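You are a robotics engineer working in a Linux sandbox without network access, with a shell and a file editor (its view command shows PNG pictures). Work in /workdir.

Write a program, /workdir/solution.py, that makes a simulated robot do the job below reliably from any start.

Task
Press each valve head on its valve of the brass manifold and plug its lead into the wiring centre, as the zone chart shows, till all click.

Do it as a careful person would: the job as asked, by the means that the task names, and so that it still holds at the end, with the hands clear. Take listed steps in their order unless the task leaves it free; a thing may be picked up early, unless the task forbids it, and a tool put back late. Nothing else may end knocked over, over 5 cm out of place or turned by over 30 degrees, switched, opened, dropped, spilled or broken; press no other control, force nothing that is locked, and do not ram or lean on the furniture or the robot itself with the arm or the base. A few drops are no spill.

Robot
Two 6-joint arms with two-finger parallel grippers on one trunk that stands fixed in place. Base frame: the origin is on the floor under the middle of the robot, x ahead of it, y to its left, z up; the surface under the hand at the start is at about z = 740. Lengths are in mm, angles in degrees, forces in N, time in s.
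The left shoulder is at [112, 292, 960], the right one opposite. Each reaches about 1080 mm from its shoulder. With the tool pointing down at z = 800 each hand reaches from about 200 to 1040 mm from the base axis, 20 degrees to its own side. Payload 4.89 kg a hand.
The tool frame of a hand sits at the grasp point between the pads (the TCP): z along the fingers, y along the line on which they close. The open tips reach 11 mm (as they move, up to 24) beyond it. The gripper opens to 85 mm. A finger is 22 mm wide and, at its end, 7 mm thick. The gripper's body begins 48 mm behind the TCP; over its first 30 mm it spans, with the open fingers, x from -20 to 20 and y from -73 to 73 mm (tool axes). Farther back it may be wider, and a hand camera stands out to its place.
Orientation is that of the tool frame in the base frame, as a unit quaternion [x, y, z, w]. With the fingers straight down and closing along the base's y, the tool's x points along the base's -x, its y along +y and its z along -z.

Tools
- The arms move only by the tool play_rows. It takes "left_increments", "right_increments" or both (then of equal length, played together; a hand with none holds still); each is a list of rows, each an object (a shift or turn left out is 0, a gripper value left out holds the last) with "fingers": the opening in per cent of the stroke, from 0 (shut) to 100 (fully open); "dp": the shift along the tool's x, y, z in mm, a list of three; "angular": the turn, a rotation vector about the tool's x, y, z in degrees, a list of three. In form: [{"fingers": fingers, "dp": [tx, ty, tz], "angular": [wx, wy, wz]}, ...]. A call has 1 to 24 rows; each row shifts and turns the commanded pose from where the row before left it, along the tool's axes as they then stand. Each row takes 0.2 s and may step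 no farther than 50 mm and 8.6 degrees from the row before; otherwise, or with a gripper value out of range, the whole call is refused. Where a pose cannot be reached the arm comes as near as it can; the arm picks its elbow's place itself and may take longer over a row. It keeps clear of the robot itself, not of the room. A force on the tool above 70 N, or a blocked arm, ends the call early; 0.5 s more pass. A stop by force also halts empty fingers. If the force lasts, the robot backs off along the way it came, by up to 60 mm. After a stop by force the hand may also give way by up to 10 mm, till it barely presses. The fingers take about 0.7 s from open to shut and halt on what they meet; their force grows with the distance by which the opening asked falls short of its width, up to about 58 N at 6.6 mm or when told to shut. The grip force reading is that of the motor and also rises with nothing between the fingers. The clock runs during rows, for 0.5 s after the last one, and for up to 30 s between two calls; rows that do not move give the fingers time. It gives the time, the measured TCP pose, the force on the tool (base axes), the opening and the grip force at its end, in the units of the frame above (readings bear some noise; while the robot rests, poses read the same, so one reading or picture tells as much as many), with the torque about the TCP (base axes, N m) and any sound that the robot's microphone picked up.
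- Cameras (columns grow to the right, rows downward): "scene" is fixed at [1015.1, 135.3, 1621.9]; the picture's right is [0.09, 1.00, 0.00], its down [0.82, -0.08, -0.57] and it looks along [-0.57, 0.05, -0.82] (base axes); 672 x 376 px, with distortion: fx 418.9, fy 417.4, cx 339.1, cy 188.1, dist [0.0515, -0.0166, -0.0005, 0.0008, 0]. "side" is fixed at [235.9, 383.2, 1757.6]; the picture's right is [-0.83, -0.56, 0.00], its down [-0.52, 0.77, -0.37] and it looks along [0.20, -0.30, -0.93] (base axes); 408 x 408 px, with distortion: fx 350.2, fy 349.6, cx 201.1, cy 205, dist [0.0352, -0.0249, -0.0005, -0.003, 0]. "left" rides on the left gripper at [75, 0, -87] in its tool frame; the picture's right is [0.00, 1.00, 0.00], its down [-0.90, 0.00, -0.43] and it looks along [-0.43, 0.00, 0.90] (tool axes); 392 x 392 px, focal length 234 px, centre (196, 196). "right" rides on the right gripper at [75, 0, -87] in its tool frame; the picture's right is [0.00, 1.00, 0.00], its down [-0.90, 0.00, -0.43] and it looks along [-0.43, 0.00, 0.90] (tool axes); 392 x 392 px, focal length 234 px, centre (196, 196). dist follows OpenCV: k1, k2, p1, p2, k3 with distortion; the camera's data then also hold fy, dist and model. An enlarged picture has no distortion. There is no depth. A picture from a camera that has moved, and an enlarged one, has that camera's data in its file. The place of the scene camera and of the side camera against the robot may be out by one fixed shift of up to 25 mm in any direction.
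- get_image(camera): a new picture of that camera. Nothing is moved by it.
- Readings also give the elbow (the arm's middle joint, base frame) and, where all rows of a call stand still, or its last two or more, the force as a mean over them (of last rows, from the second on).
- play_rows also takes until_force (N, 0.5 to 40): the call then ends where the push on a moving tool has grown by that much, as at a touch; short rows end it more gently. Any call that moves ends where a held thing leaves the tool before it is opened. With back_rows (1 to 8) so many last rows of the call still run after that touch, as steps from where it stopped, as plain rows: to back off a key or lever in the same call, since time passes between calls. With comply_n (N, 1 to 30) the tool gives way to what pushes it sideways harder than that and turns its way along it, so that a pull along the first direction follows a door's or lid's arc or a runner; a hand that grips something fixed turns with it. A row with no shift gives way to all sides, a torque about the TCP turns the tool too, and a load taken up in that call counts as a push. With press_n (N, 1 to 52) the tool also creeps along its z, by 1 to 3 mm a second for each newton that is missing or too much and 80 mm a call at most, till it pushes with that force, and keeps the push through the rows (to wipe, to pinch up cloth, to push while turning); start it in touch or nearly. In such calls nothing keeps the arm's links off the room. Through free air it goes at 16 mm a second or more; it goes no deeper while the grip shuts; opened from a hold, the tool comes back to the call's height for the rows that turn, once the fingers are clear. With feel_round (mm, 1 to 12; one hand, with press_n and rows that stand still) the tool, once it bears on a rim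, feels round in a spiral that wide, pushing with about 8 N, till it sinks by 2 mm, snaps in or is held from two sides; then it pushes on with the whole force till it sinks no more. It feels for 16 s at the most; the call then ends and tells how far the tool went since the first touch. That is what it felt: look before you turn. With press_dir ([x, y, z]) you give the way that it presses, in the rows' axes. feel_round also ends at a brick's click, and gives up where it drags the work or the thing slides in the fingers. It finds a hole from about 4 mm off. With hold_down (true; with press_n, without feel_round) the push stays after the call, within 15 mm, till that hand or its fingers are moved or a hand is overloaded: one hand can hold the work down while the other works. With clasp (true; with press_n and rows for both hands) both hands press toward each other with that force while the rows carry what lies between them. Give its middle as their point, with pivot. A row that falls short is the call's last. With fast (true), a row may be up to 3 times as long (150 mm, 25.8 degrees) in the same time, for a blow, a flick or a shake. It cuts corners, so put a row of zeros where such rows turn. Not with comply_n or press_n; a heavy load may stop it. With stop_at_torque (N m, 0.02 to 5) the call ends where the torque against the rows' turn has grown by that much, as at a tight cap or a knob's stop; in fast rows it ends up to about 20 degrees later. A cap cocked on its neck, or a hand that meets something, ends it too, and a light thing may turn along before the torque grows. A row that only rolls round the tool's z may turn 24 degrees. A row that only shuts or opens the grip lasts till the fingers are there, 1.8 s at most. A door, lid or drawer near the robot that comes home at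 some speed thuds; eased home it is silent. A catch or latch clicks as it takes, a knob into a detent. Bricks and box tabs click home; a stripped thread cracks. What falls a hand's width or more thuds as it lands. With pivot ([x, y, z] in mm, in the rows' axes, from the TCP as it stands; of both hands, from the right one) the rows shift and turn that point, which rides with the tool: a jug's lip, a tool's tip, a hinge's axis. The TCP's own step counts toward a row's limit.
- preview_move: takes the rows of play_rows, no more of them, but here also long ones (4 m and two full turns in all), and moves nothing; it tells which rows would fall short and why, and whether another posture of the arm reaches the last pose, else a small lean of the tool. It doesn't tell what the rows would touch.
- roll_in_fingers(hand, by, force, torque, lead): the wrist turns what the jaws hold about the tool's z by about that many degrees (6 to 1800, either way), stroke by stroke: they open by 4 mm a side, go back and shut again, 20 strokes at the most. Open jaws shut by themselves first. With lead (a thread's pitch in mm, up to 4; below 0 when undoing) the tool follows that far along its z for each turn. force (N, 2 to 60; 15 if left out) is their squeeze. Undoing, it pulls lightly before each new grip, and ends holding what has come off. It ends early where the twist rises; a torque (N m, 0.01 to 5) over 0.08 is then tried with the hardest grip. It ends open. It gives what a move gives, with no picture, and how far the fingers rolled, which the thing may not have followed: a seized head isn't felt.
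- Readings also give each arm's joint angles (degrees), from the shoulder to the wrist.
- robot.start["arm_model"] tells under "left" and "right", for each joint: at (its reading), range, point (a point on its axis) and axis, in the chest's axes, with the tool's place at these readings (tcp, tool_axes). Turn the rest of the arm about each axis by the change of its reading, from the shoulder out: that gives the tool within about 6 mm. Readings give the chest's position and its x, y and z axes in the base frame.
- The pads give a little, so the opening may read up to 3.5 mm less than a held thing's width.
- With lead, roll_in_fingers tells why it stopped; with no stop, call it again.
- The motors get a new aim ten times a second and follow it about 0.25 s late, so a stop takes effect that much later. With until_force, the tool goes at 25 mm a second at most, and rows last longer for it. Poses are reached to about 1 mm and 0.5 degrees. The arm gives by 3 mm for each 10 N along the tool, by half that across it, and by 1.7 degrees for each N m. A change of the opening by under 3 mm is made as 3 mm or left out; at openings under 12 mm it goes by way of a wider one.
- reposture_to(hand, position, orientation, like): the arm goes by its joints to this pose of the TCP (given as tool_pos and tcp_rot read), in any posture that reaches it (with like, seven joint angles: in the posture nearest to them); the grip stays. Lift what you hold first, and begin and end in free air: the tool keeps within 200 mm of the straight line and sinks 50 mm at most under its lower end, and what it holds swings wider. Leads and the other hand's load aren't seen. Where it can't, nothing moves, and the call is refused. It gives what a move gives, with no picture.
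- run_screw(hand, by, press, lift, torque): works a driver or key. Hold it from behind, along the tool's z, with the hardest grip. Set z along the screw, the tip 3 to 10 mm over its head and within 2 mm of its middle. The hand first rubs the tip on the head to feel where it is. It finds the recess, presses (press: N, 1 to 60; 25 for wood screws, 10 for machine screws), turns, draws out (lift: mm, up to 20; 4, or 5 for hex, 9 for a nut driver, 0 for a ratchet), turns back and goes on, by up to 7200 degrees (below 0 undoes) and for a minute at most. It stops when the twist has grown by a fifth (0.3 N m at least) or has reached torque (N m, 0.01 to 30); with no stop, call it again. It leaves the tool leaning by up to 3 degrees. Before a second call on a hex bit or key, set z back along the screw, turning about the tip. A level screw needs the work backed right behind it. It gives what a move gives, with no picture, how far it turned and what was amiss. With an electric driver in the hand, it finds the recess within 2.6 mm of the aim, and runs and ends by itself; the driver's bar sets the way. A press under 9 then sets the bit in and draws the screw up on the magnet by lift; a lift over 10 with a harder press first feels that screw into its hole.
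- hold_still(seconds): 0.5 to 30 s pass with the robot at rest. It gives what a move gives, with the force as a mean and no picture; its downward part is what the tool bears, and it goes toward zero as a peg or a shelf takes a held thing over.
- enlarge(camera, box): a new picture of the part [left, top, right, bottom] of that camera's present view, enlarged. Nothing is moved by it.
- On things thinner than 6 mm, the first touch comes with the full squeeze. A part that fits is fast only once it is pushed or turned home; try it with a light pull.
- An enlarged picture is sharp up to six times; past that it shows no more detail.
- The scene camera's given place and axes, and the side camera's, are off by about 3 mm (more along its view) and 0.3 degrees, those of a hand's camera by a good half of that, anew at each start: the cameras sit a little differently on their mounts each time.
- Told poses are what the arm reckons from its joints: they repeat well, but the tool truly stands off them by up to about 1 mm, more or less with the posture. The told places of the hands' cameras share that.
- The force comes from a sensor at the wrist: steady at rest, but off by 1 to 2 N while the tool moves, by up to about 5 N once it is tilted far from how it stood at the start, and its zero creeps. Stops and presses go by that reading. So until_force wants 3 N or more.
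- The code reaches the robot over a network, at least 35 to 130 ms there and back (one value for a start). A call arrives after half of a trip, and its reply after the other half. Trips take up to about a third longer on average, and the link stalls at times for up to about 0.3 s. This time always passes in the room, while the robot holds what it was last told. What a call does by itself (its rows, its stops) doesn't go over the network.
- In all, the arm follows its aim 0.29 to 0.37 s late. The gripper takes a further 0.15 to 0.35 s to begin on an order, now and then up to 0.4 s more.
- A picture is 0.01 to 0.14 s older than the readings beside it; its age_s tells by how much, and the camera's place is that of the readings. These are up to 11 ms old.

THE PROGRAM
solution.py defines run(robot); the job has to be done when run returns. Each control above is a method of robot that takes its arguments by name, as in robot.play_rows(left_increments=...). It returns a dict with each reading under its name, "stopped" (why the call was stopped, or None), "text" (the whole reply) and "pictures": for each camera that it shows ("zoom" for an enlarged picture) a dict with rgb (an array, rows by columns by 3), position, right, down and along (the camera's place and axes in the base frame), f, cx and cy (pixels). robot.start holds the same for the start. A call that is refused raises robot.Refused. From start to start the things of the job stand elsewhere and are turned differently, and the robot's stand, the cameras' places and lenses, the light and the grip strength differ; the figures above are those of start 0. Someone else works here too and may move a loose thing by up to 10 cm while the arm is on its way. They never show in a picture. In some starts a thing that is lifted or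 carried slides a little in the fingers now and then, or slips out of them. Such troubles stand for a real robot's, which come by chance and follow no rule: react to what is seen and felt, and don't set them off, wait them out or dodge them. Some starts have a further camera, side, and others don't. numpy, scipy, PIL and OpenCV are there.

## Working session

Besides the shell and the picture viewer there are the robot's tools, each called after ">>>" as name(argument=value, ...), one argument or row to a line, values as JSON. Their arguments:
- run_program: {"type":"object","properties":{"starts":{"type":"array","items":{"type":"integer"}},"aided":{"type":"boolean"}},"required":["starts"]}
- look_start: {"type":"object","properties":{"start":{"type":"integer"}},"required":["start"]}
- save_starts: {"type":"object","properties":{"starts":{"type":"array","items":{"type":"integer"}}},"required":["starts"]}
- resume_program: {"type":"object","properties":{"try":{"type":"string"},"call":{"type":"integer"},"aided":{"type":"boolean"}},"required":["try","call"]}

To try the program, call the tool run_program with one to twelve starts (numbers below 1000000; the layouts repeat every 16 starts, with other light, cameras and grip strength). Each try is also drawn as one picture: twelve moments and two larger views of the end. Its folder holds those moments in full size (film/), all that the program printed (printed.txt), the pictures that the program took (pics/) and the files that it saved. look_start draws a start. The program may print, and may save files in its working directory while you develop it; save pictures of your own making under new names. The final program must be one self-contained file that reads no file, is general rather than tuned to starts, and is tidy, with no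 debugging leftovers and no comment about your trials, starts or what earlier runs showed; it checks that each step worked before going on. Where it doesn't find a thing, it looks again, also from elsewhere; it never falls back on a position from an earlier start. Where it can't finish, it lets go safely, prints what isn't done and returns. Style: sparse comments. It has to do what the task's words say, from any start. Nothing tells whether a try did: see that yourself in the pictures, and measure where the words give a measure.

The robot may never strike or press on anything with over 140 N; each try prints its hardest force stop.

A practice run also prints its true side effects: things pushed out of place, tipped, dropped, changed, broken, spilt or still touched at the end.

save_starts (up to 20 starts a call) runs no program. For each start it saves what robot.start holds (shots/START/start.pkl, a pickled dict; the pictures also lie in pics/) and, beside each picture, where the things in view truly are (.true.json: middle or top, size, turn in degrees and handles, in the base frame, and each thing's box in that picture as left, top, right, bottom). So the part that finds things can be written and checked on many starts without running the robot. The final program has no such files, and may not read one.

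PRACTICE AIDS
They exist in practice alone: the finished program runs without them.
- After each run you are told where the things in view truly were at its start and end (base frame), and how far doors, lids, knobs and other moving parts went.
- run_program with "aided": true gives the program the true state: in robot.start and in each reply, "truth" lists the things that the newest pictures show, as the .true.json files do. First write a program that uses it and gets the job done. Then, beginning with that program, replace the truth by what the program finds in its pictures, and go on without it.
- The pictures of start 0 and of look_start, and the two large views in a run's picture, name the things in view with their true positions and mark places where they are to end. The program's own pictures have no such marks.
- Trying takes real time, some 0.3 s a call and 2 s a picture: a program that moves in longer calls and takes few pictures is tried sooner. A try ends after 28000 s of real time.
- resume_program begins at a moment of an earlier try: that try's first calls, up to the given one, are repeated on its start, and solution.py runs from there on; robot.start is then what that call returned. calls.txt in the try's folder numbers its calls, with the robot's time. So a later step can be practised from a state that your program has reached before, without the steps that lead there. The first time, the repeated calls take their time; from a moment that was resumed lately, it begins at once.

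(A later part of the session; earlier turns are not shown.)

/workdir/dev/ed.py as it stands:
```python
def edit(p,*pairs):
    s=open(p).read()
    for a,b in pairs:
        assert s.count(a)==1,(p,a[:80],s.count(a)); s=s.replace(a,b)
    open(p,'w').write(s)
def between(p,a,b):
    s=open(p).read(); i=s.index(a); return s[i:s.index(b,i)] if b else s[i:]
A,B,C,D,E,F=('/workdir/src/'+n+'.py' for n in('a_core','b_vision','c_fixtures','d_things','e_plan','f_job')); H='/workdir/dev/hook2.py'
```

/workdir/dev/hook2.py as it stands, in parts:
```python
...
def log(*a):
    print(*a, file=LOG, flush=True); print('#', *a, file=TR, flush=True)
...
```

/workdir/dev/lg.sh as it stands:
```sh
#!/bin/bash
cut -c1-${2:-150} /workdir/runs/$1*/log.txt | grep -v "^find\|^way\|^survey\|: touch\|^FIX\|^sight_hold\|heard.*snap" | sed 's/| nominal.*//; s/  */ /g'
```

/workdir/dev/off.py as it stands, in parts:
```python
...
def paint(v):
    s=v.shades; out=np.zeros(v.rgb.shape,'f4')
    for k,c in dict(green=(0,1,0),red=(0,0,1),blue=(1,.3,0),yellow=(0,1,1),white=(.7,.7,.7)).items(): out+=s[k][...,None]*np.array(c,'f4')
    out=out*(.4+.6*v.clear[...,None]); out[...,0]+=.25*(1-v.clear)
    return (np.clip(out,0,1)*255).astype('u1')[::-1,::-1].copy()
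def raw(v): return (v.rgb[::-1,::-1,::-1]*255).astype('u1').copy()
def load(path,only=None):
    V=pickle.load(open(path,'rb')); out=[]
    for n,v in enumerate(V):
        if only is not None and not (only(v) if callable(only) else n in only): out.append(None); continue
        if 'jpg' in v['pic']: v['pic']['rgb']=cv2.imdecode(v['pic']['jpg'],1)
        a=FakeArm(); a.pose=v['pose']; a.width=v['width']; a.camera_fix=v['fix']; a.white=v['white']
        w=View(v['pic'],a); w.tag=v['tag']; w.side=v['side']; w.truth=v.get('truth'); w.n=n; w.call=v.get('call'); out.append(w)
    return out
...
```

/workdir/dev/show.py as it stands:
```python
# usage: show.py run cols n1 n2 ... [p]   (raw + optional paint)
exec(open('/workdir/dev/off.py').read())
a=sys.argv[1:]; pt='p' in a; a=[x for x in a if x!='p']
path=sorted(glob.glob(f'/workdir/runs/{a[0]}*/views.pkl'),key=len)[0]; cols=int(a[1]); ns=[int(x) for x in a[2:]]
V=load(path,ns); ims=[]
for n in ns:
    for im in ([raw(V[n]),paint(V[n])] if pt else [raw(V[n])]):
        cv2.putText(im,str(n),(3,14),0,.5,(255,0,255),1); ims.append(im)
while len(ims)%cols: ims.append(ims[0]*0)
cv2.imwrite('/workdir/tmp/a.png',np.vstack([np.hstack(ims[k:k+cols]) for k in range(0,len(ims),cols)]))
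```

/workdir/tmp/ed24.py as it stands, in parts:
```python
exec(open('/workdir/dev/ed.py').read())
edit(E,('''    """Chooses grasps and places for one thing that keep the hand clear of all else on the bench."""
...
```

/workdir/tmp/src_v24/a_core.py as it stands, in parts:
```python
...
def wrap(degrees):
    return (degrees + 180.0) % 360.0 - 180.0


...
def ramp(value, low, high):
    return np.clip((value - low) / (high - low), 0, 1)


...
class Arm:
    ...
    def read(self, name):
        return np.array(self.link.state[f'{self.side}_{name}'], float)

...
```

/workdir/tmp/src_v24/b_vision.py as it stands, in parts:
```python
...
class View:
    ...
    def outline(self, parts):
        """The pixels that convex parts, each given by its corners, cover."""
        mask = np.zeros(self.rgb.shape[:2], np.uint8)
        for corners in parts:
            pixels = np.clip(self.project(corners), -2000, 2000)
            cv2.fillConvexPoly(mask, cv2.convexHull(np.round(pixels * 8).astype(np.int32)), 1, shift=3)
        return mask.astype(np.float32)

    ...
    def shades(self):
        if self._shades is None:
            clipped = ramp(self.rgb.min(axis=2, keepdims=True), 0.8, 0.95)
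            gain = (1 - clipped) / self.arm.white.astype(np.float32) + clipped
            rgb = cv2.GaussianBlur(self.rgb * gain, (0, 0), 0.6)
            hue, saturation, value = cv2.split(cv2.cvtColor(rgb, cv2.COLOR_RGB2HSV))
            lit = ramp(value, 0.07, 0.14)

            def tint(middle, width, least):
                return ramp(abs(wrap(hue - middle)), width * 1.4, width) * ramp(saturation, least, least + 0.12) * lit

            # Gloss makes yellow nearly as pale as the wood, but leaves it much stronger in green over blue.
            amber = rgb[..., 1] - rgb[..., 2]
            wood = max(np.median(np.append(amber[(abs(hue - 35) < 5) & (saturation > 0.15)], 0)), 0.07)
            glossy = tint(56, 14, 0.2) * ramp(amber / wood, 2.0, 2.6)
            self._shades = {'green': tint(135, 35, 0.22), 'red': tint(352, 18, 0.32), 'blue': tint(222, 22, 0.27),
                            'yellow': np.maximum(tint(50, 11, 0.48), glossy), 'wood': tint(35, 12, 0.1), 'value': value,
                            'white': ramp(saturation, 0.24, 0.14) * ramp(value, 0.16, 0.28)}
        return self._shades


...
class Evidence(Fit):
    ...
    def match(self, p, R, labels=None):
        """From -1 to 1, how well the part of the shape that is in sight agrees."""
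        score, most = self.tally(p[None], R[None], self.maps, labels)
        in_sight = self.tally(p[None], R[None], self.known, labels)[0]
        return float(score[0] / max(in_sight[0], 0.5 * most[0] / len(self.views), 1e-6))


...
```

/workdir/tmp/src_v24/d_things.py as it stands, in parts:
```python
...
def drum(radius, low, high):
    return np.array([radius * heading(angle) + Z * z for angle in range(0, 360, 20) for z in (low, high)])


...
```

```bash
cd /workdir; dev/lg.sh 035_start105 | sed -n '/plug green/,$p'; dev/lg.sh 035_start112 | sed -n '/plug/,$p' | head -70
```

```text
======== @660 v125 plug green
run @670 v128 [393.8 232.9 771.6] left fit cost 22 open 34 tilt 12->12 goal [ 583.3 -174.4 784.4]
socket_crossed @681 v130 YES 
SETBACK @689 v130 a lead lies between the green plug and its socket
======== @702 v134 plug green
run @715 v140 [371.9 245.8 771.6] right fit cost 57 open 34 tilt 12->12 goal [ 583.3 -174.4 784.4]
socket_crossed @726 v142 YES 
SETBACK @735 v142 a lead lies between the green plug and its socket
======== @750 v146 plug green
run @763 v152 [378. 262. 768.] left fit cost 96 open 34 tilt 42->42 goal [ 583.3 -174.4 784.4]
press @792 v154 False off [ 1.9 -0.9 0.1] F [-28. 5. 2.8] 
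 heard @793 pop [1.5 1.3 0.4]
SETBACK @802 v154 the green plug does not go home
inspect @817 v158 fitted 7 
======== @831 v162 plug green
run @845 v168 [367.2 258.1 768.6] left lay cost 94 open 34 tilt 12->12 goal [415.4 95.5 748. ]
run @876 v176 [408.4 98.3 768.6] left lay cost 110 open 34 tilt 12->12 goal [415.4 95.5 748. ]
run @906 v184 [393.8 91.4 772.1] left fit cost 119 open 34 tilt 30->30 goal [ 583.3 -174.4 784.4]
press @934 v186 True off [ 2.4 -0.6 0.4] F [-26.7 6.7 1.9] 
inspect @953 v190 fitted 8 
calls 954 views 190
======== @594 v131 plug red
run @605 v134 [520.5 33.4 772.1] left fit cost 15 open 34 tilt 30->30 goal [583.8 -25.9 784.4]
press @631 v136 True off [3. 1.2 0.5] F [-21. 6.3 4.7] 
======== @649 v140 plug yellow
run @660 v143 [493.6 219.7 772.1] left fit cost 114 open 34 tilt 30->30 goal [583.7 -75.9 784.4]
retreat @665 v144 48 mm 
SETBACK @675 v144 the yellow plug is held back
======== @688 v148 plug yellow
run @702 v154 [488.9 229.5 772.8] left tow cost 130 open 18 tilt 0->0 goal [401.6 85.6 785. ]
SETBACK @708 v154 something is in the way of the yellow lead
======== @721 v158 plug yellow
run @735 v164 [505. 213.2 771.6] left fit cost 153 open 34 tilt 12->12 goal [583.7 -75.9 784.4]
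retreat @741 v165 40 mm 
SETBACK @751 v165 the yellow plug is held back
======== @767 v169 head yellow
run @782 v175 [624.8 157.2 875. ] left fit cost 40 open 61 tilt 0->0 goal [624.8 157.2 856. ]
 heard @789 pop [ 0. -0.2 -1.2]
dangling @790 v176 [array([ 625. , 157.2, 1010. ]), array([ 458.3, 404.9, 1380. ]), array([ 458.3, 404.9, 1260. ]), array([ 534.8, 156.8, 1010. ])
press @815 v177 True off [-0.1 -0.1 -0.1] F [-9.8 1. 31.5] 
inspect @836 v181 fitted 5 
======== @849 v185 plug yellow
run @863 v191 [460.2 205. 766.5] left tow cost 183 open 18 tilt 0->0 goal [ 513.3 -130.3 785. ]
grip @869 v191 w 2.0 z 764.4 
======== @888 v195 plug yellow
run @902 v201 [ 484.8 -146.4 768.6] left lay cost 67 open 34 tilt 12->12 goal [ 488.4 -145.4 748. ]
run @933 v209 [ 494. -144.8 781.8] left fit cost 84 open 34 tilt 1->30 goal [583.7 -75.9 784.4]
press @960 v211 True off [3.2 1.2 0.3] F [-22.6 8.1 2.8] 
======== @979 v215 plug blue
run @990 v218 [445.4 -17.2 772.1] left fit cost 13 open 34 tilt 30->30 goal [ 583.5 -175.9 784.4]
retreat @995 v219 25 mm 
press @1017 v220 True off [2.9 1. 0.2] F [-20.2 8.8 1.1] 
======== @1037 v224 plug green
run @1048 v227 [366. 306.4 772.1] left fit cost 26 open 34 tilt 30->30 goal [ 583.6 -125.9 784.4]
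press @1074 v229 True off [1.5 0.6 0.4] F [-22.8 8.3 3.8] 
inspect @1094 v233 fitted 8 
calls 1095 views 233
```

```bash
cd /workdir; python3 dev/show.py 035_start108 4 38 84 95 51 p
```

```text
(no output)
```

View /workdir/tmp/a.png

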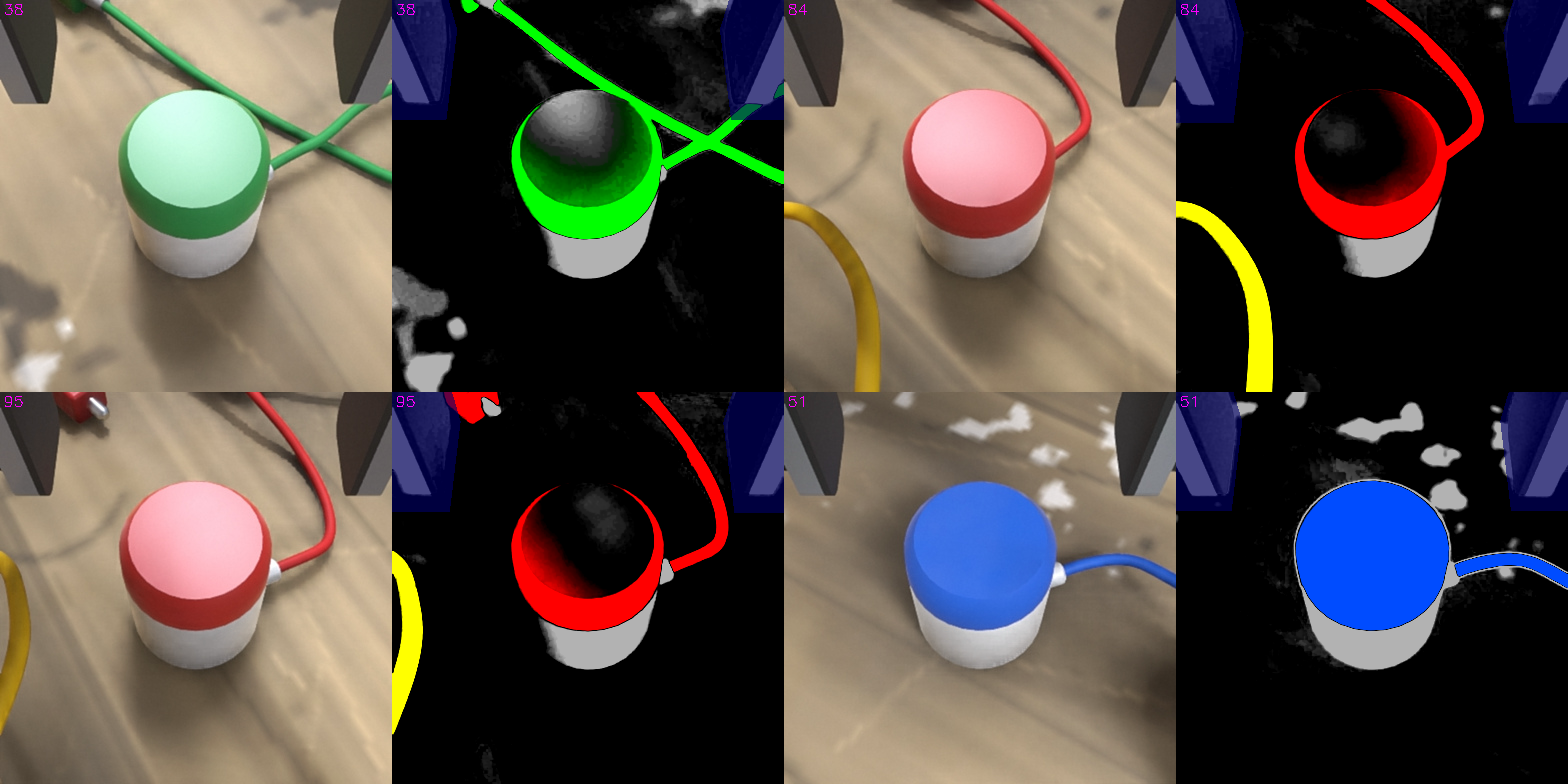

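```bash
cd /workdir; cat > tmp/gloss.py <<'E'
exec(open('/workdir/dev/off.py').read())
def gl(v):
    clipped = ramp(v.rgb.min(axis=2, keepdims=True), 0.8, 0.95)
    gain = (1 - clipped) / v.arm.white.astype(np.float32) + clipped
    rgb = cv2.GaussianBlur(v.rgb * gain, (0, 0), 0.6)
    hue, sat, val = cv2.split(cv2.cvtColor(rgb, cv2.COLOR_RGB2HSV))
    k = 1 - 0.55 * ramp(val, 0.75, 0.92)
    out = {}
    for c,(m,w,l) in dict(green=(135,35,.22), red=(352,18,.32), blue=(222,22,.27)).items():
        out[c] = ramp(abs(wrap(hue-m)), w*1.4, w) * ramp(sat / k, l, l+.12) * ramp(val,.07,.14)
    return out
res=[]
for d in sorted(glob.glob('/workdir/runs/03[035]_*')):
    V=load(d+'/views.pkl'); best=[]
    for v in V:
        g=gl(v); diff=sum((g[c]-v.shades[c]) for c in g)*v.clear
        best.append((float(diff.sum()), v, g))
        if len(best)>6: best=sorted(best,key=lambda b:-b[0])[:2]
        v._shades=None
    for s,v,g in sorted(best,key=lambda b:-b[0])[:1]:
        a=raw(v); v.shades.update(g); res.append((s,d[-3:],v.n,a,paint(v)))
res.sort(key=lambda r:-r[0])
print([(int(r[0]),r[1],r[2]) for r in res])
ims=[cv2.resize(np.hstack(r[3:]),None,fx=.5,fy=.5,interpolation=cv2.INTER_AREA) for r in res[:24]]
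cv2.imwrite('/workdir/tmp/a.png',np.vstack([np.hstack(ims[i:i+4]) for i in range(0,24,4)]))
E
time python3 tmp/gloss.py
```

```text
[(10932, '108', 95), (10346, 't94', 66), (9740, 't89', 66), (7800, 't85', 80), (7541, '107', 53), (6047, '109', 62), (5596, 't89', 16), (5582, 't86', 76), (5377, '102', 34), (5355, 't95', 48), (4132, '110', 66), (4106, 't93', 71), (3755, 't98', 104), (3579, 't92', 85), (2857, '105', 80), (2781, '101', 66), (1958, 't88', 57), (1319, '117', 48), (951, 't87', 61), (898, '106', 53), (831, 't96', 57), (682, '104', 52), (631, '100', 161), (338, 't91', 104), (336, '113', 47), (303, '116', 57), (265, 't90', 34), (228, 't82', 73), (173, '112', 62), (127, 't97', 33), (73, '103', 70), (69, '111', 47), (64, 't84', 71), (53, '115', 192), (23, 't81', 18), (19, '114', 207)]
real	4m3.407s
user	4m1.019s
sys	0m5.978s
```

View /workdir/tmp/a.png

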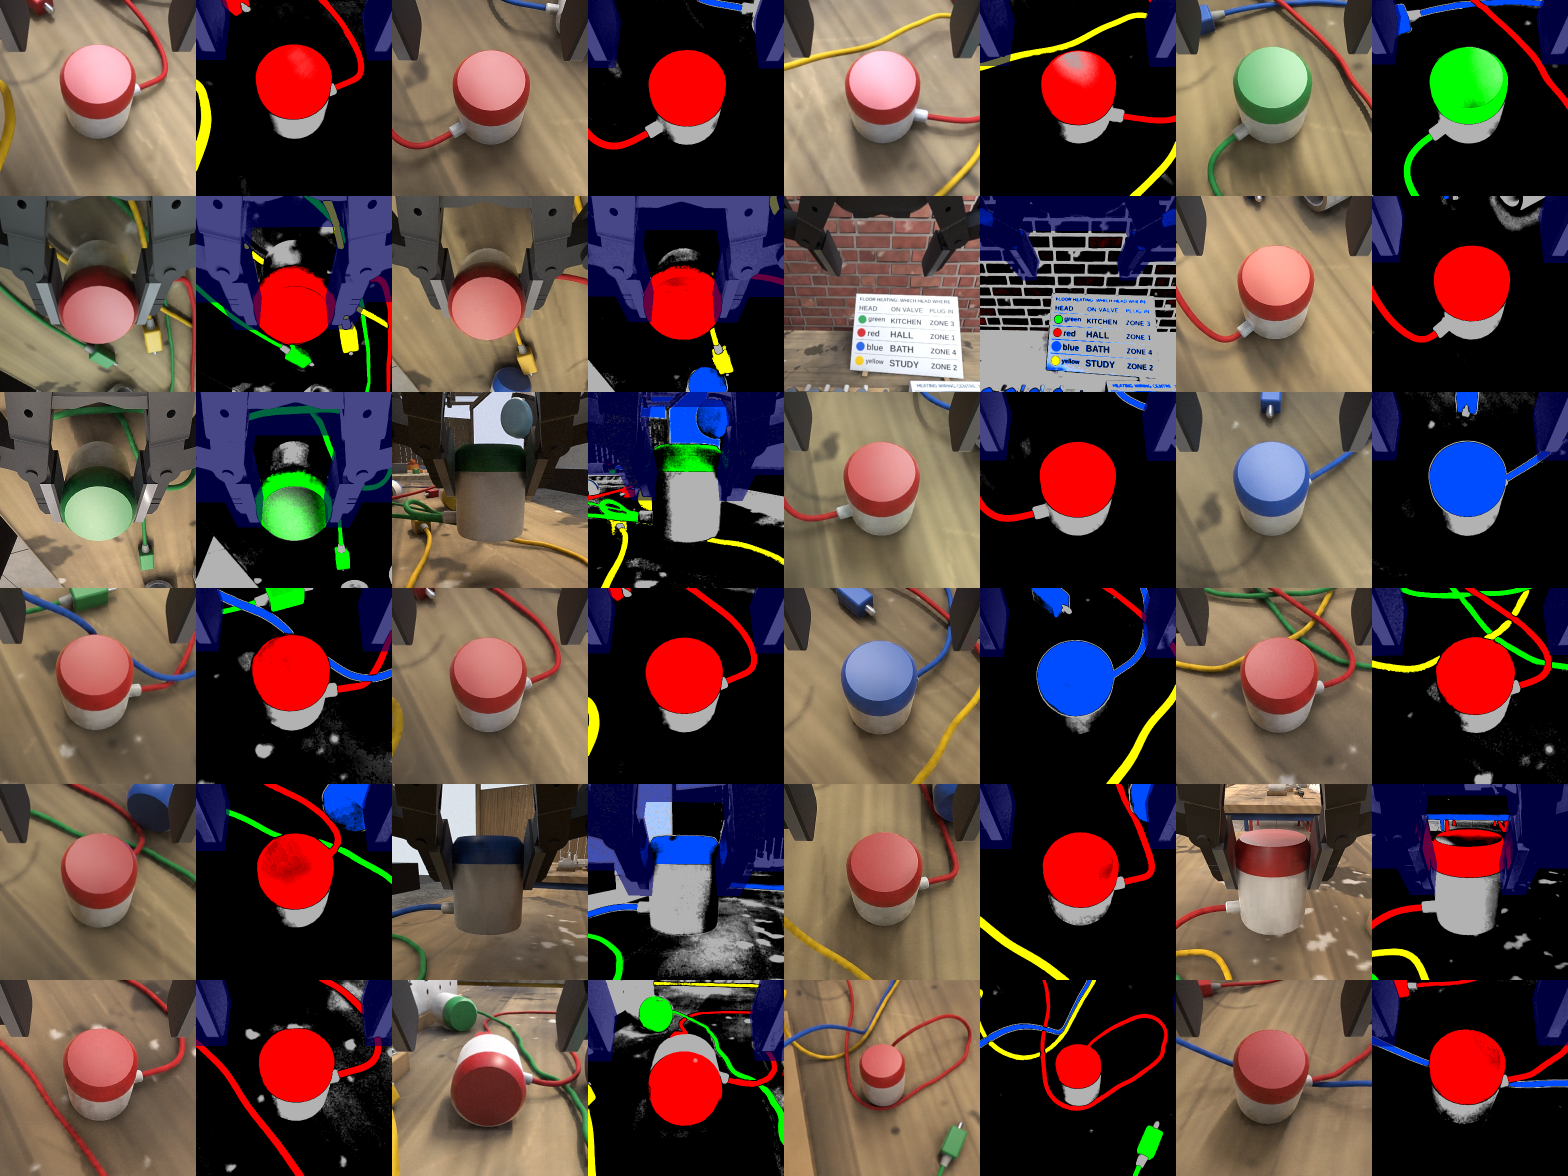

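```bash
cd /workdir; python3 - <<'E'
exec(open('dev/ed.py').read())
edit(B,("""            def tint(middle, width, least):
                return ramp(abs(wrap(hue - middle)), width * 1.4, width) * ramp(saturation, least, least + 0.12) * lit
""","""            def tint(middle, width, least, paling=0.0):
                strength = saturation / (1 - paling * ramp(value, 0.75, 0.92))
                return ramp(abs(wrap(hue - middle)), width * 1.4, width) * ramp(strength, least, least + 0.12) * lit
"""),
("""            self._shades = {'green': tint(135, 35, 0.22), 'red': tint(352, 18, 0.32), 'blue': tint(222, 22, 0.27),
""","""            self._shades = {'green': tint(135, 35, 0.22, 0.55), 'red': tint(352, 18, 0.32, 0.55), 'blue': tint(222, 22, 0.27, 0.25),
"""))
E
cat > tmp/gloss2.py <<'E'
exec(open('/workdir/dev/off.py').read())
import re
res=[]
for d in sorted(glob.glob('/workdir/runs/0[23][0-5]_*')):
    try: L=open(d+'/log.txt').read().split('\n')
    except Exception: continue
    want={}
    for i,l in enumerate(L):
        m=re.match(r'find @\d+ v(\d+) (\w+) head \[(.*?)\] tilt 0 ',l)
        if m:
            for k in range(1,4): want[int(m.group(1))-k]=(m.group(2),np.array(m.group(3).split(),float))
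            if L[i+1].startswith('run'): want[int(m.group(1))]=want[int(m.group(1))-1]
    if not want: continue
    try: V=load(d+'/views.pkl',want)
    except Exception as e: continue
    for n,(c,p) in want.items():
        v=V[n]
        if v is None: continue
        top=v.outline([p+drum(15,26,26)])*v.clear
        if top.sum()>200: res.append((float((top*v.shades[c]).sum()/top.sum()),c,d[-12:],n,raw(v),paint(v)))
    res=sorted(res,key=lambda r:r[0])[:24]
print([(round(r[0],2),r[1],r[2][:3]+r[2][-3:],r[3]) for r in res])
ims=[cv2.resize(np.hstack(r[4:]),None,fx=.5,fy=.5,interpolation=cv2.INTER_AREA) for r in res[:24]]
cv2.imwrite('/workdir/tmp/a.png',np.vstack([np.hstack(ims[i:i+4]) for i in range(0,24,4)]))
E
time python3 tmp/gloss2.py
```

```text
[(0.16, 'green', '/02t74', 85), (0.33, 'green', '/02t69', 80), (0.36, 'green', '/03t92', 38), (0.5, 'green', '/02t60', 38), (0.51, 'red', '035112', 62), (0.53, 'green', '/03t90', 85), (0.55, 'green', '033101', 80), (0.58, 'red', '/02t69', 66), (0.59, 'green', '/02t99', 84), (0.59, 'green', '/02t76', 38), (0.6, 'green', '/02t72', 85), (0.63, 'blue', '/03t89', 79), (0.64, 'red', '/02t72', 57), (0.74, 'red', '/03t94', 91), (0.79, 'blue', '/03t86', 89), (0.8, 'blue', '/03t86', 88), (0.8, 'green', '035106', 85), (0.81, 'yellow', '/02t79', 66), (0.81, 'blue', '/03t86', 90), (0.83, 'yellow', '/02t59', 38), (0.84, 'blue', '/03t86', 87), (0.85, 'green', '/02t66', 87), (0.86, 'red', '/03t89', 66), (0.89, 'green', '/03t97', 80)]
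real	0m32.577s
user	0m31.584s
sys	0m0.910s
```

View /workdir/tmp/a.png

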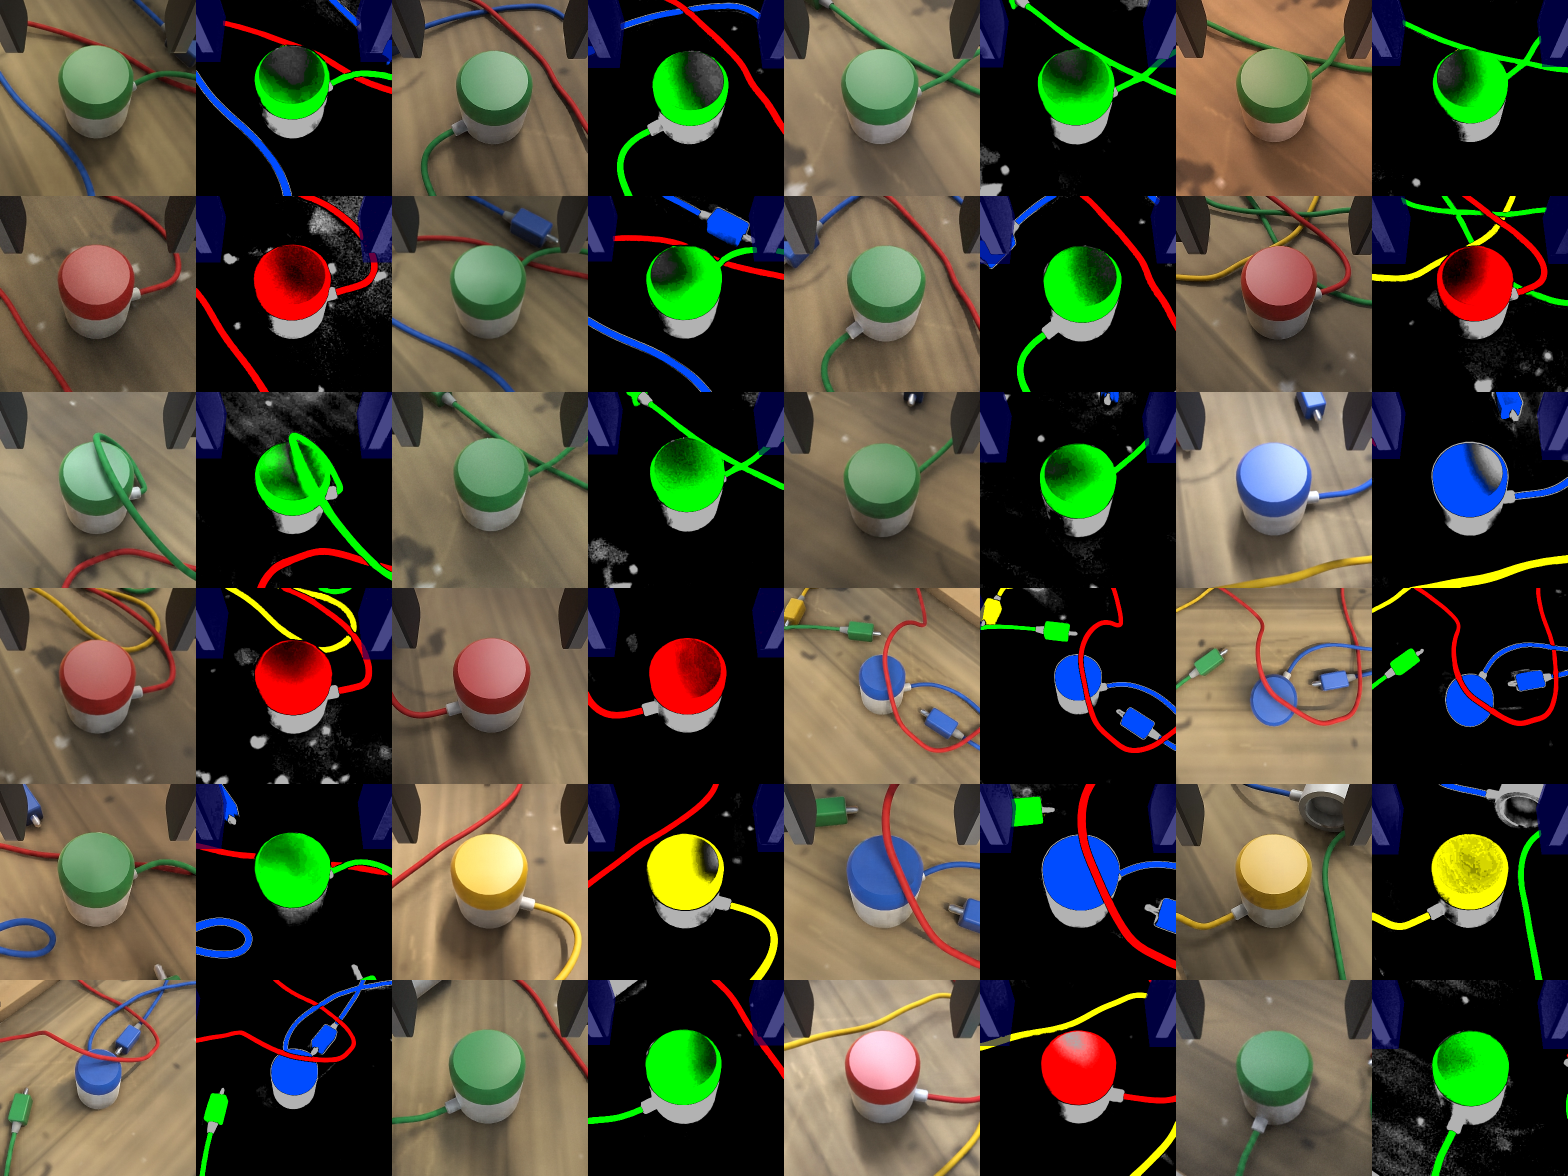

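```bash
cd /workdir; python3 - <<'E'
exec(open('dev/ed.py').read())
edit(B,("""            lit = ramp(value, 0.07, 0.14)
""","""            lit, bright = ramp(value, 0.07, 0.14), ramp(value / np.clip(1.45 * np.median(value), 0.64, 0.92), 0.8, 1.0)
"""),("saturation / (1 - paling * ramp(value, 0.75, 0.92))","saturation / (1 - paling * bright)"))
E
cat > tmp/gloss.py <<'E'
exec(open('/workdir/dev/off.py').read())
def old(v):
    clipped = ramp(v.rgb.min(axis=2, keepdims=True), 0.8, 0.95)
    gain = (1 - clipped) / v.arm.white.astype(np.float32) + clipped
    rgb = cv2.GaussianBlur(v.rgb * gain, (0, 0), 0.6)
    hue, sat, val = cv2.split(cv2.cvtColor(rgb, cv2.COLOR_RGB2HSV))
    return {c: ramp(abs(wrap(hue-m)), w*1.4, w) * ramp(sat, l, l+.12) * ramp(val,.07,.14) for c,(m,w,l) in dict(green=(135,35,.22), red=(352,18,.32), blue=(222,22,.27)).items()}
res=[]
for d in sorted(glob.glob('/workdir/runs/03[035]_*')):
    V=load(d+'/views.pkl', lambda v: any(w in v['tag'] for w in ('survey','study','inspect','read_ass','measure'))); best=[]
    for v in V[::2]:
        if v is None: continue
        g=old(v); diff=sum((v.shades[c]-g[c])*(1-cv2.dilate((g[c]>.9).astype('u1'),np.ones((21,21),'u1'))) for c in g)*v.clear
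        best.append((float(diff.sum()), v)); v._shades=None
    for s,v in sorted(best,key=lambda b:-b[0])[:1]: res.append((s,d[-3:],v.n,raw(v),paint(v)))
res.sort(key=lambda r:-r[0])
print([(int(r[0]),r[1],r[2]) for r in res])
ims=[cv2.resize(np.hstack(r[3:]),None,fx=.66,fy=.66,interpolation=cv2.INTER_AREA) for r in res[:12]]
cv2.imwrite('/workdir/tmp/b.png',np.vstack([np.hstack(ims[i:i+3]) for i in range(0,12,3)]))
E
python3 tmp/gloss2.py & python3 tmp/gloss.py; wait
```

```text
[(0.63, 'blue', '/03t89', 79), (0.77, 'green', '/02t60', 38), (0.79, 'blue', '/03t86', 89), (0.8, 'blue', '/03t86', 88), (0.81, 'green', '/03t92', 38), (0.81, 'yellow', '/02t79', 66), (0.81, 'blue', '/03t86', 90), (0.83, 'yellow', '/02t59', 38), (0.84, 'blue', '/03t86', 87), (0.86, 'red', '/03t89', 66), (0.91, 'red', '/03t89', 91), (0.94, 'yellow', '033103', 47), (0.95, 'yellow', '/03t87', 47), (0.96, 'yellow', '/03t90', 52), (0.97, 'yellow', '/02t77', 38), (0.98, 'green', '/02t99', 84), (0.98, 'yellow', '/02t61', 57), (0.98, 'green', '/02t66', 87), (0.99, 'green', '/02t76', 38), (0.99, 'yellow', '/02t73', 177), (0.99, 'yellow', '/03t93', 57), (0.99, 'yellow', '/03t81', 61), (1.0, 'yellow', '035113', 66), (1.0, 'yellow', '/02t71', 47)]
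[(1940, '108', 112), (228, 't86', 96), (118, 't89', 86), (66, 't93', 26), (38, '109', 40), (23, '100', 158), (17, 't90', 120), (16, 't87', 114), (13, 't85', 36), (9, 't98', 626), (8, 't82', 162), (7, '116', 64), (5, 't94', 86), (5, 't95', 12), (4, '114', 198), (3, 't81', 68), (2, '106', 184), (1, 't91', 170), (1, '117', 114), (1, '112', 194), (0, '107', 110), (0, '104', 74), (0, 't96', 144), (0, 't88', 74), (0, '110', 108), (0, 't97', 110), (0, '111', 96), (0, '101', 124), (0, '102', 88), (0, '105', 130), (0, 't92', 40), (0, '113', 112), (0, 't84', 12), (0, '103', 12), (0, '115', 12)]
```

View /workdir/tmp/b.png

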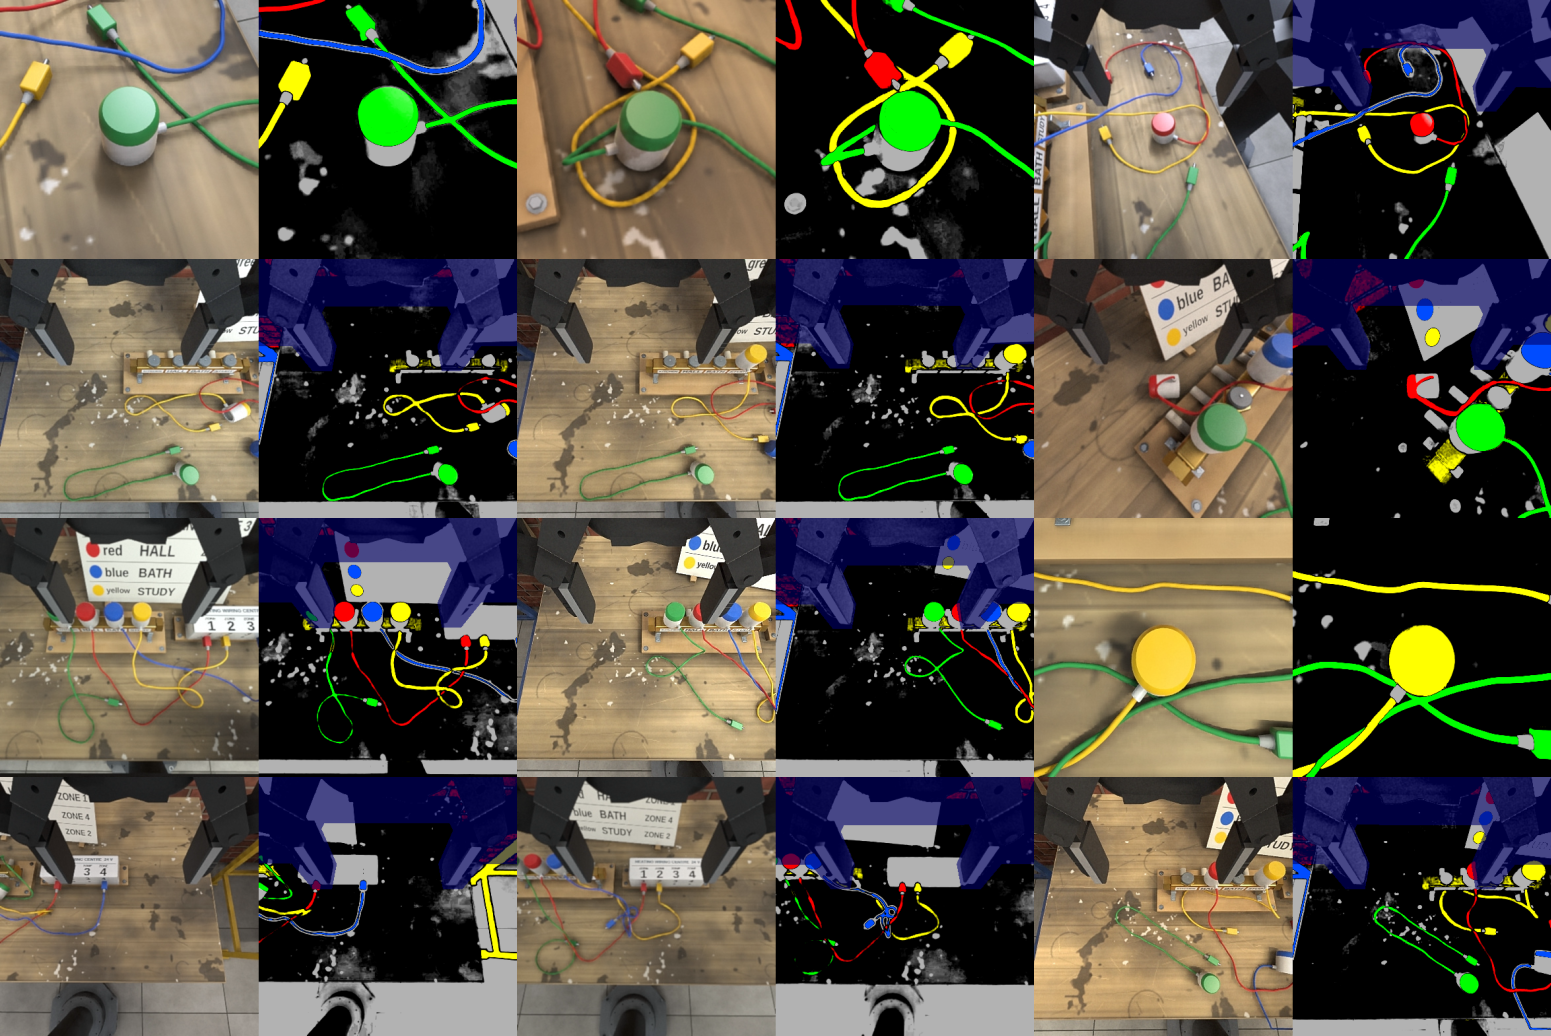

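```bash
cd /workdir; grep -v "^way\|^FIX\|^survey\|heard.*snap" runs/033_start100/log.txt | cut -c1-170 | sed 's/| nominal.*//; s/  */ /g' | awk '/head red/{f=1} /plug/{f=0} f' | head -90
```

```text
======== @208 v49 head red
find @218 v52 red head [572.7 -92.7 761.3] tilt 90 ax 2 ex 92 m 0.86 
run @219 v52 [572.7 -92.7 785.3] left lay cost 258 open 70 tilt 0->0 goal [429.4 34.5 761.3]
sight_hold @229 v54 d [-1.1 -0.2 1.9] ang 0.0 c 0.73 w 51.9 
 stop @231 row 12 (left hand): touch [0.2 0.4 0.4]
find @244 v57 red head [427. 33.6 761.3] tilt 90 ax 100 ex -170 m 0.89 
run @245 v57 [424.8 46.2 771.6] left stand cost 128 open 61 tilt 20->70 goal [419.4 264.5 766. ]
sight_hold @255 v59 d [0. 0. 0.8] ang -0.5 c 0.70 w 42.5 
 stop @257 row 12 (left hand): touch [ 1.9 -0.5 0.6]
find @270 v62 red head [418.9 264.1 766. ] tilt 0 ax 0 ex -72 m 0.94 
run @271 v62 [418.9 264.1 785. ] left fit cost 2 open 61 tilt 0->0 goal [624.5 130.5 856. ]
sight_hold @282 v64 d [ 0.1 0.1 -0. ] ang 0.1 c 0.67 w 42.5 
press @297 v64 True off [ 0. 0.4 -0.1] F [-5.3 2.1 24.1] 
======== @316 v68 head blue
find @326 v71 blue head [423.7 -64.2 761.3] tilt 90 ax -13 ex 77 m 0.82 
run @327 v71 [439.4 -67.7 769.7] left stand cost 99 open 61 tilt 40->50 goal [429.4 -45.5 766. ]
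sight_hold @336 v73 d [ 1.1 0.2 -0.8] ang 2.5 c 0.73 w 42.9 
 stop @338 row 12 (left hand): touch [-0.2 1.1 2.3]
find @351 v76 blue head [429.7 -45.5 766. ] tilt 0 ax 0 ex 81 m 0.90 
run @352 v76 [429.7 -45.5 785. ] left fit cost 2 open 61 tilt 0->0 goal [624.5 68.5 856. ]
sight_hold @363 v78 d [-0.1 -1. -0.5] ang -1.4 c 0.66 w 42.5 
press @375 v78 False off [ 0.7 -0. 5.5] F [-5.2 4.1 23.5] 
sight_hold @378 v79 d [0.4 4.7 3.7] ang -38.0 c 0.75 w 42.0 
 stop @380 row 3 (left hand): touch [ 1.3 3.6 -0.3]
 stop @381 row 3 (left hand): touch [ 1.1 3.9 -0.2]
press @388 v79 False off [ 6. 1.7 19.5] F [-2.6 5.3 30.7] 
sight_hold @391 v80 d [ 0. 0. -0.8] ang -1.0 c 0.77 w 42.0 
 stop @393 row 3 (left hand): touch [1.1 3.3 0.7]
 stop @394 row 3 (left hand): touch [1.1 3.5 0.8]
press @400 v80 False off [ 2.1 2. 19.7] F [-1.1 2.4 27.6] 
 stop @406 row 8 (left hand): touch [-0.2 -0.4 1.4]
SETBACK @410 v80 the blue head does not go home
======== @424 v84 head green
find @434 v87 green head [379.5 141.6 766. ] tilt 0 ax 0 ex 58 m 0.89 
run @435 v87 [379.5 141.6 785. ] left fit cost 3 open 61 tilt 0->0 goal [624.4 192.5 856. ]
sight_hold @446 v89 d [ 0.2 -0.3 -0.1] ang 0.5 c 0.63 w 42.9 
press @460 v89 True off [0.1 0.9 0.2] F [-4.6 3.3 20.5] 
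======== @478 v93 head blue
find @491 v99 blue head [429.1 -45.5 766. ] tilt 0 ax 0 ex 81 m 0.87 
run @492 v99 [429.1 -45.5 785. ] left fit cost 37 open 61 tilt 0->0 goal [624.5 68.5 856. ]
dangling @498 v100 [array([ 429.2, -45.6, 1010. ]), array([ 443.9, 24.7, 1380. ]), array([ 443.9, 24.7, 1260. ]), array([ 534.8, 68.7, 1010. ])] 
sight_hold @506 v101 d [-0.5 -0.6 -0.9] ang 0.6 c 0.66 w 42.9 
press @523 v101 True off [0.3 0.9 0.8] F [-4.3 3.7 31.8] 
======== @802 v153 head red
find @815 v159 red head [729.7 160.7 761.3] tilt 90 ax 48 ex 0 m 0.83 
run @816 v159 [743.8 176.4 769.7] left stand cost 257 open 61 tilt 40->50 goal [479.4 44.5 766. ]
sight_hold @827 v161 d [0.1 0.3 3.8] ang 1.6 c 0.73 w 42.9 
 stop @829 row 10 (left hand): touch [-0.5 -0.2 1.3]
find @845 v167 red head [477.4 42.1 768.6] tilt 3 ax -66 ex -115 m 0.85 
run @846 v167 [477.8 41.1 787.6] left fit cost 38 open 61 tilt 3->0 goal [624.5 130.5 856. ]
sight_hold @855 v169 d [-0. -0.1 -0.8] ang 0.5 c 0.00 w 42.9 
press @868 v169 True off [0.4 0.3 1.1] F [-4.9 2. 20.6] 
```

```bash
cd /workdir; dev/lg.sh 033_start100 | sed -n '/@523/,/@802/p'; grep -n "pop" runs/033_start100/trace.txt | head; sed -n '/^366 /,/^380 /p' runs/033_start100/trace.txt | cut -c1-150; python3 dev/show.py 033_start100 4 77 78 79
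```

```text
press @523 v101 True off [0.3 0.9 0.8] F [-4.3 3.7 31.8] 
======== @541 v105 plug red
run @552 v108 [ 506.6 -124.2 772.1] left fit cost 13 open 34 tilt 30->30 goal [ 586.2 -175.5 784.4]
press @576 v110 True off [-0.5 0.4 -0.1] F [-21.2 6.5 1.7] 
======== @595 v114 plug blue
run @606 v117 [444.1 -95.3 766.9] left lay cost 77 open 34 tilt 0->0 goal [449.4 -95.5 748. ]
run @632 v122 [442.7 -97. 771.6] left fit cost 70 open 25 tilt 12->12 goal [ 585.7 -325.5 784.4]
press @653 v124 False off [-9.3 -0.3 0.1] F [-22.1 4.8 1.7] 
 stop @660 row 3 (left hand): it sank and bears again, or is held from two sides [-3.7 3. 1.3]
press @668 v125 True off [ 2.8 -0.1 -0. ] F [-28.7 8.1 5.5] 
======== @689 v129 plug yellow
run @701 v132 [505.7 78.1 772.1] left fit cost 115 open 34 tilt 30->30 goal [ 586.1 -225.5 784.4]
retreat @706 v133 56 mm 
SETBACK @716 v133 the yellow plug is held back
 heard @717 pop [-0.6 -0.3 -1. ]
======== @731 v137 plug yellow
run @745 v143 [511.2 88.9 772.1] left fit cost 51 open 34 tilt 30->30 goal [ 586.1 -225.5 784.4]
press @770 v145 True off [ 0.7 0.1 -0. ] F [-23.9 7.2 1.3] 
inspect @789 v149 fitted 6 
======== @802 v153 head red
668:717 1476 move l 15 {'until_force': 14} [ 545.3  211.3 1092.1] F [-0.6 -0.3 -1. ] w 85.1  pop
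669:#    heard @717 pop [-0.6 -0.3 -1. ]
366 738 move l 2 {'until_force': 6} [624.5  68.  885.6] F [ 0.1  0.2 -0.3] w 42.0  
367 739 move l 1  [624.2  68.  884.3] F [-0.1  0.5 -0.5] w 42.0  
368 740 move l 1  [624.6  68.2 881.7] F [ 0.2  1.1 -1. ] w 42.0  
369 741 move l 1  [624.7  68.2 880.9] F [0.  0.6 0.5] w 42.0  
370 742 move l 1  [624.7  68.  880.9] F [-0.6  2.1  4.4] w 42.0  
371 743 move l 1  [624.9  68.  880.8] F [-0.9  3.5  8.5] w 42.0  
372 744 move l 1  [625.1  68.2 880.7] F [-1.9  2.6 10.9] w 42.0  
373 745 move l 1  [625.1  68.  880.7] F [-2.2  4.5 15.4] w 42.0  
374 746 move l 1  [625.1  68.  880.6] F [-3.2  5.4 19.4] w 42.0  
375 747 move l 1  [625.2  68.  880.5] F [-5.2  4.1 23.5] w 42.0  
# press @375 v78 False off [ 0.7 -0.   5.5] F [-5.2  4.1 23.5] 
376 750 move l 13  [625.5  67.4 906.1] F [-0.2  0.1 -1.2] w 42.0  
377 751 sight_hold l 1  [625.5  67.4 906. ] F [-0.1  0.1 -1.2] w 42.0  
# sight_hold @378 v79 d [0.4 4.7 3.7] ang -38.0 c 0.75 w 42.0 | nominal  | seen  
379 753 move l 6 {'until_force': 11} [625.8  75.  892.3] F [-0.7  2.7 -1.8] w 42.0  
380 754 move l 3 {'until_force': 6} [625.9  75.  891.1] F [ 1.3  3.6 -0.3] w 42.0 stopped in row 3 (left hand): the force on the tool changed by as mu
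```

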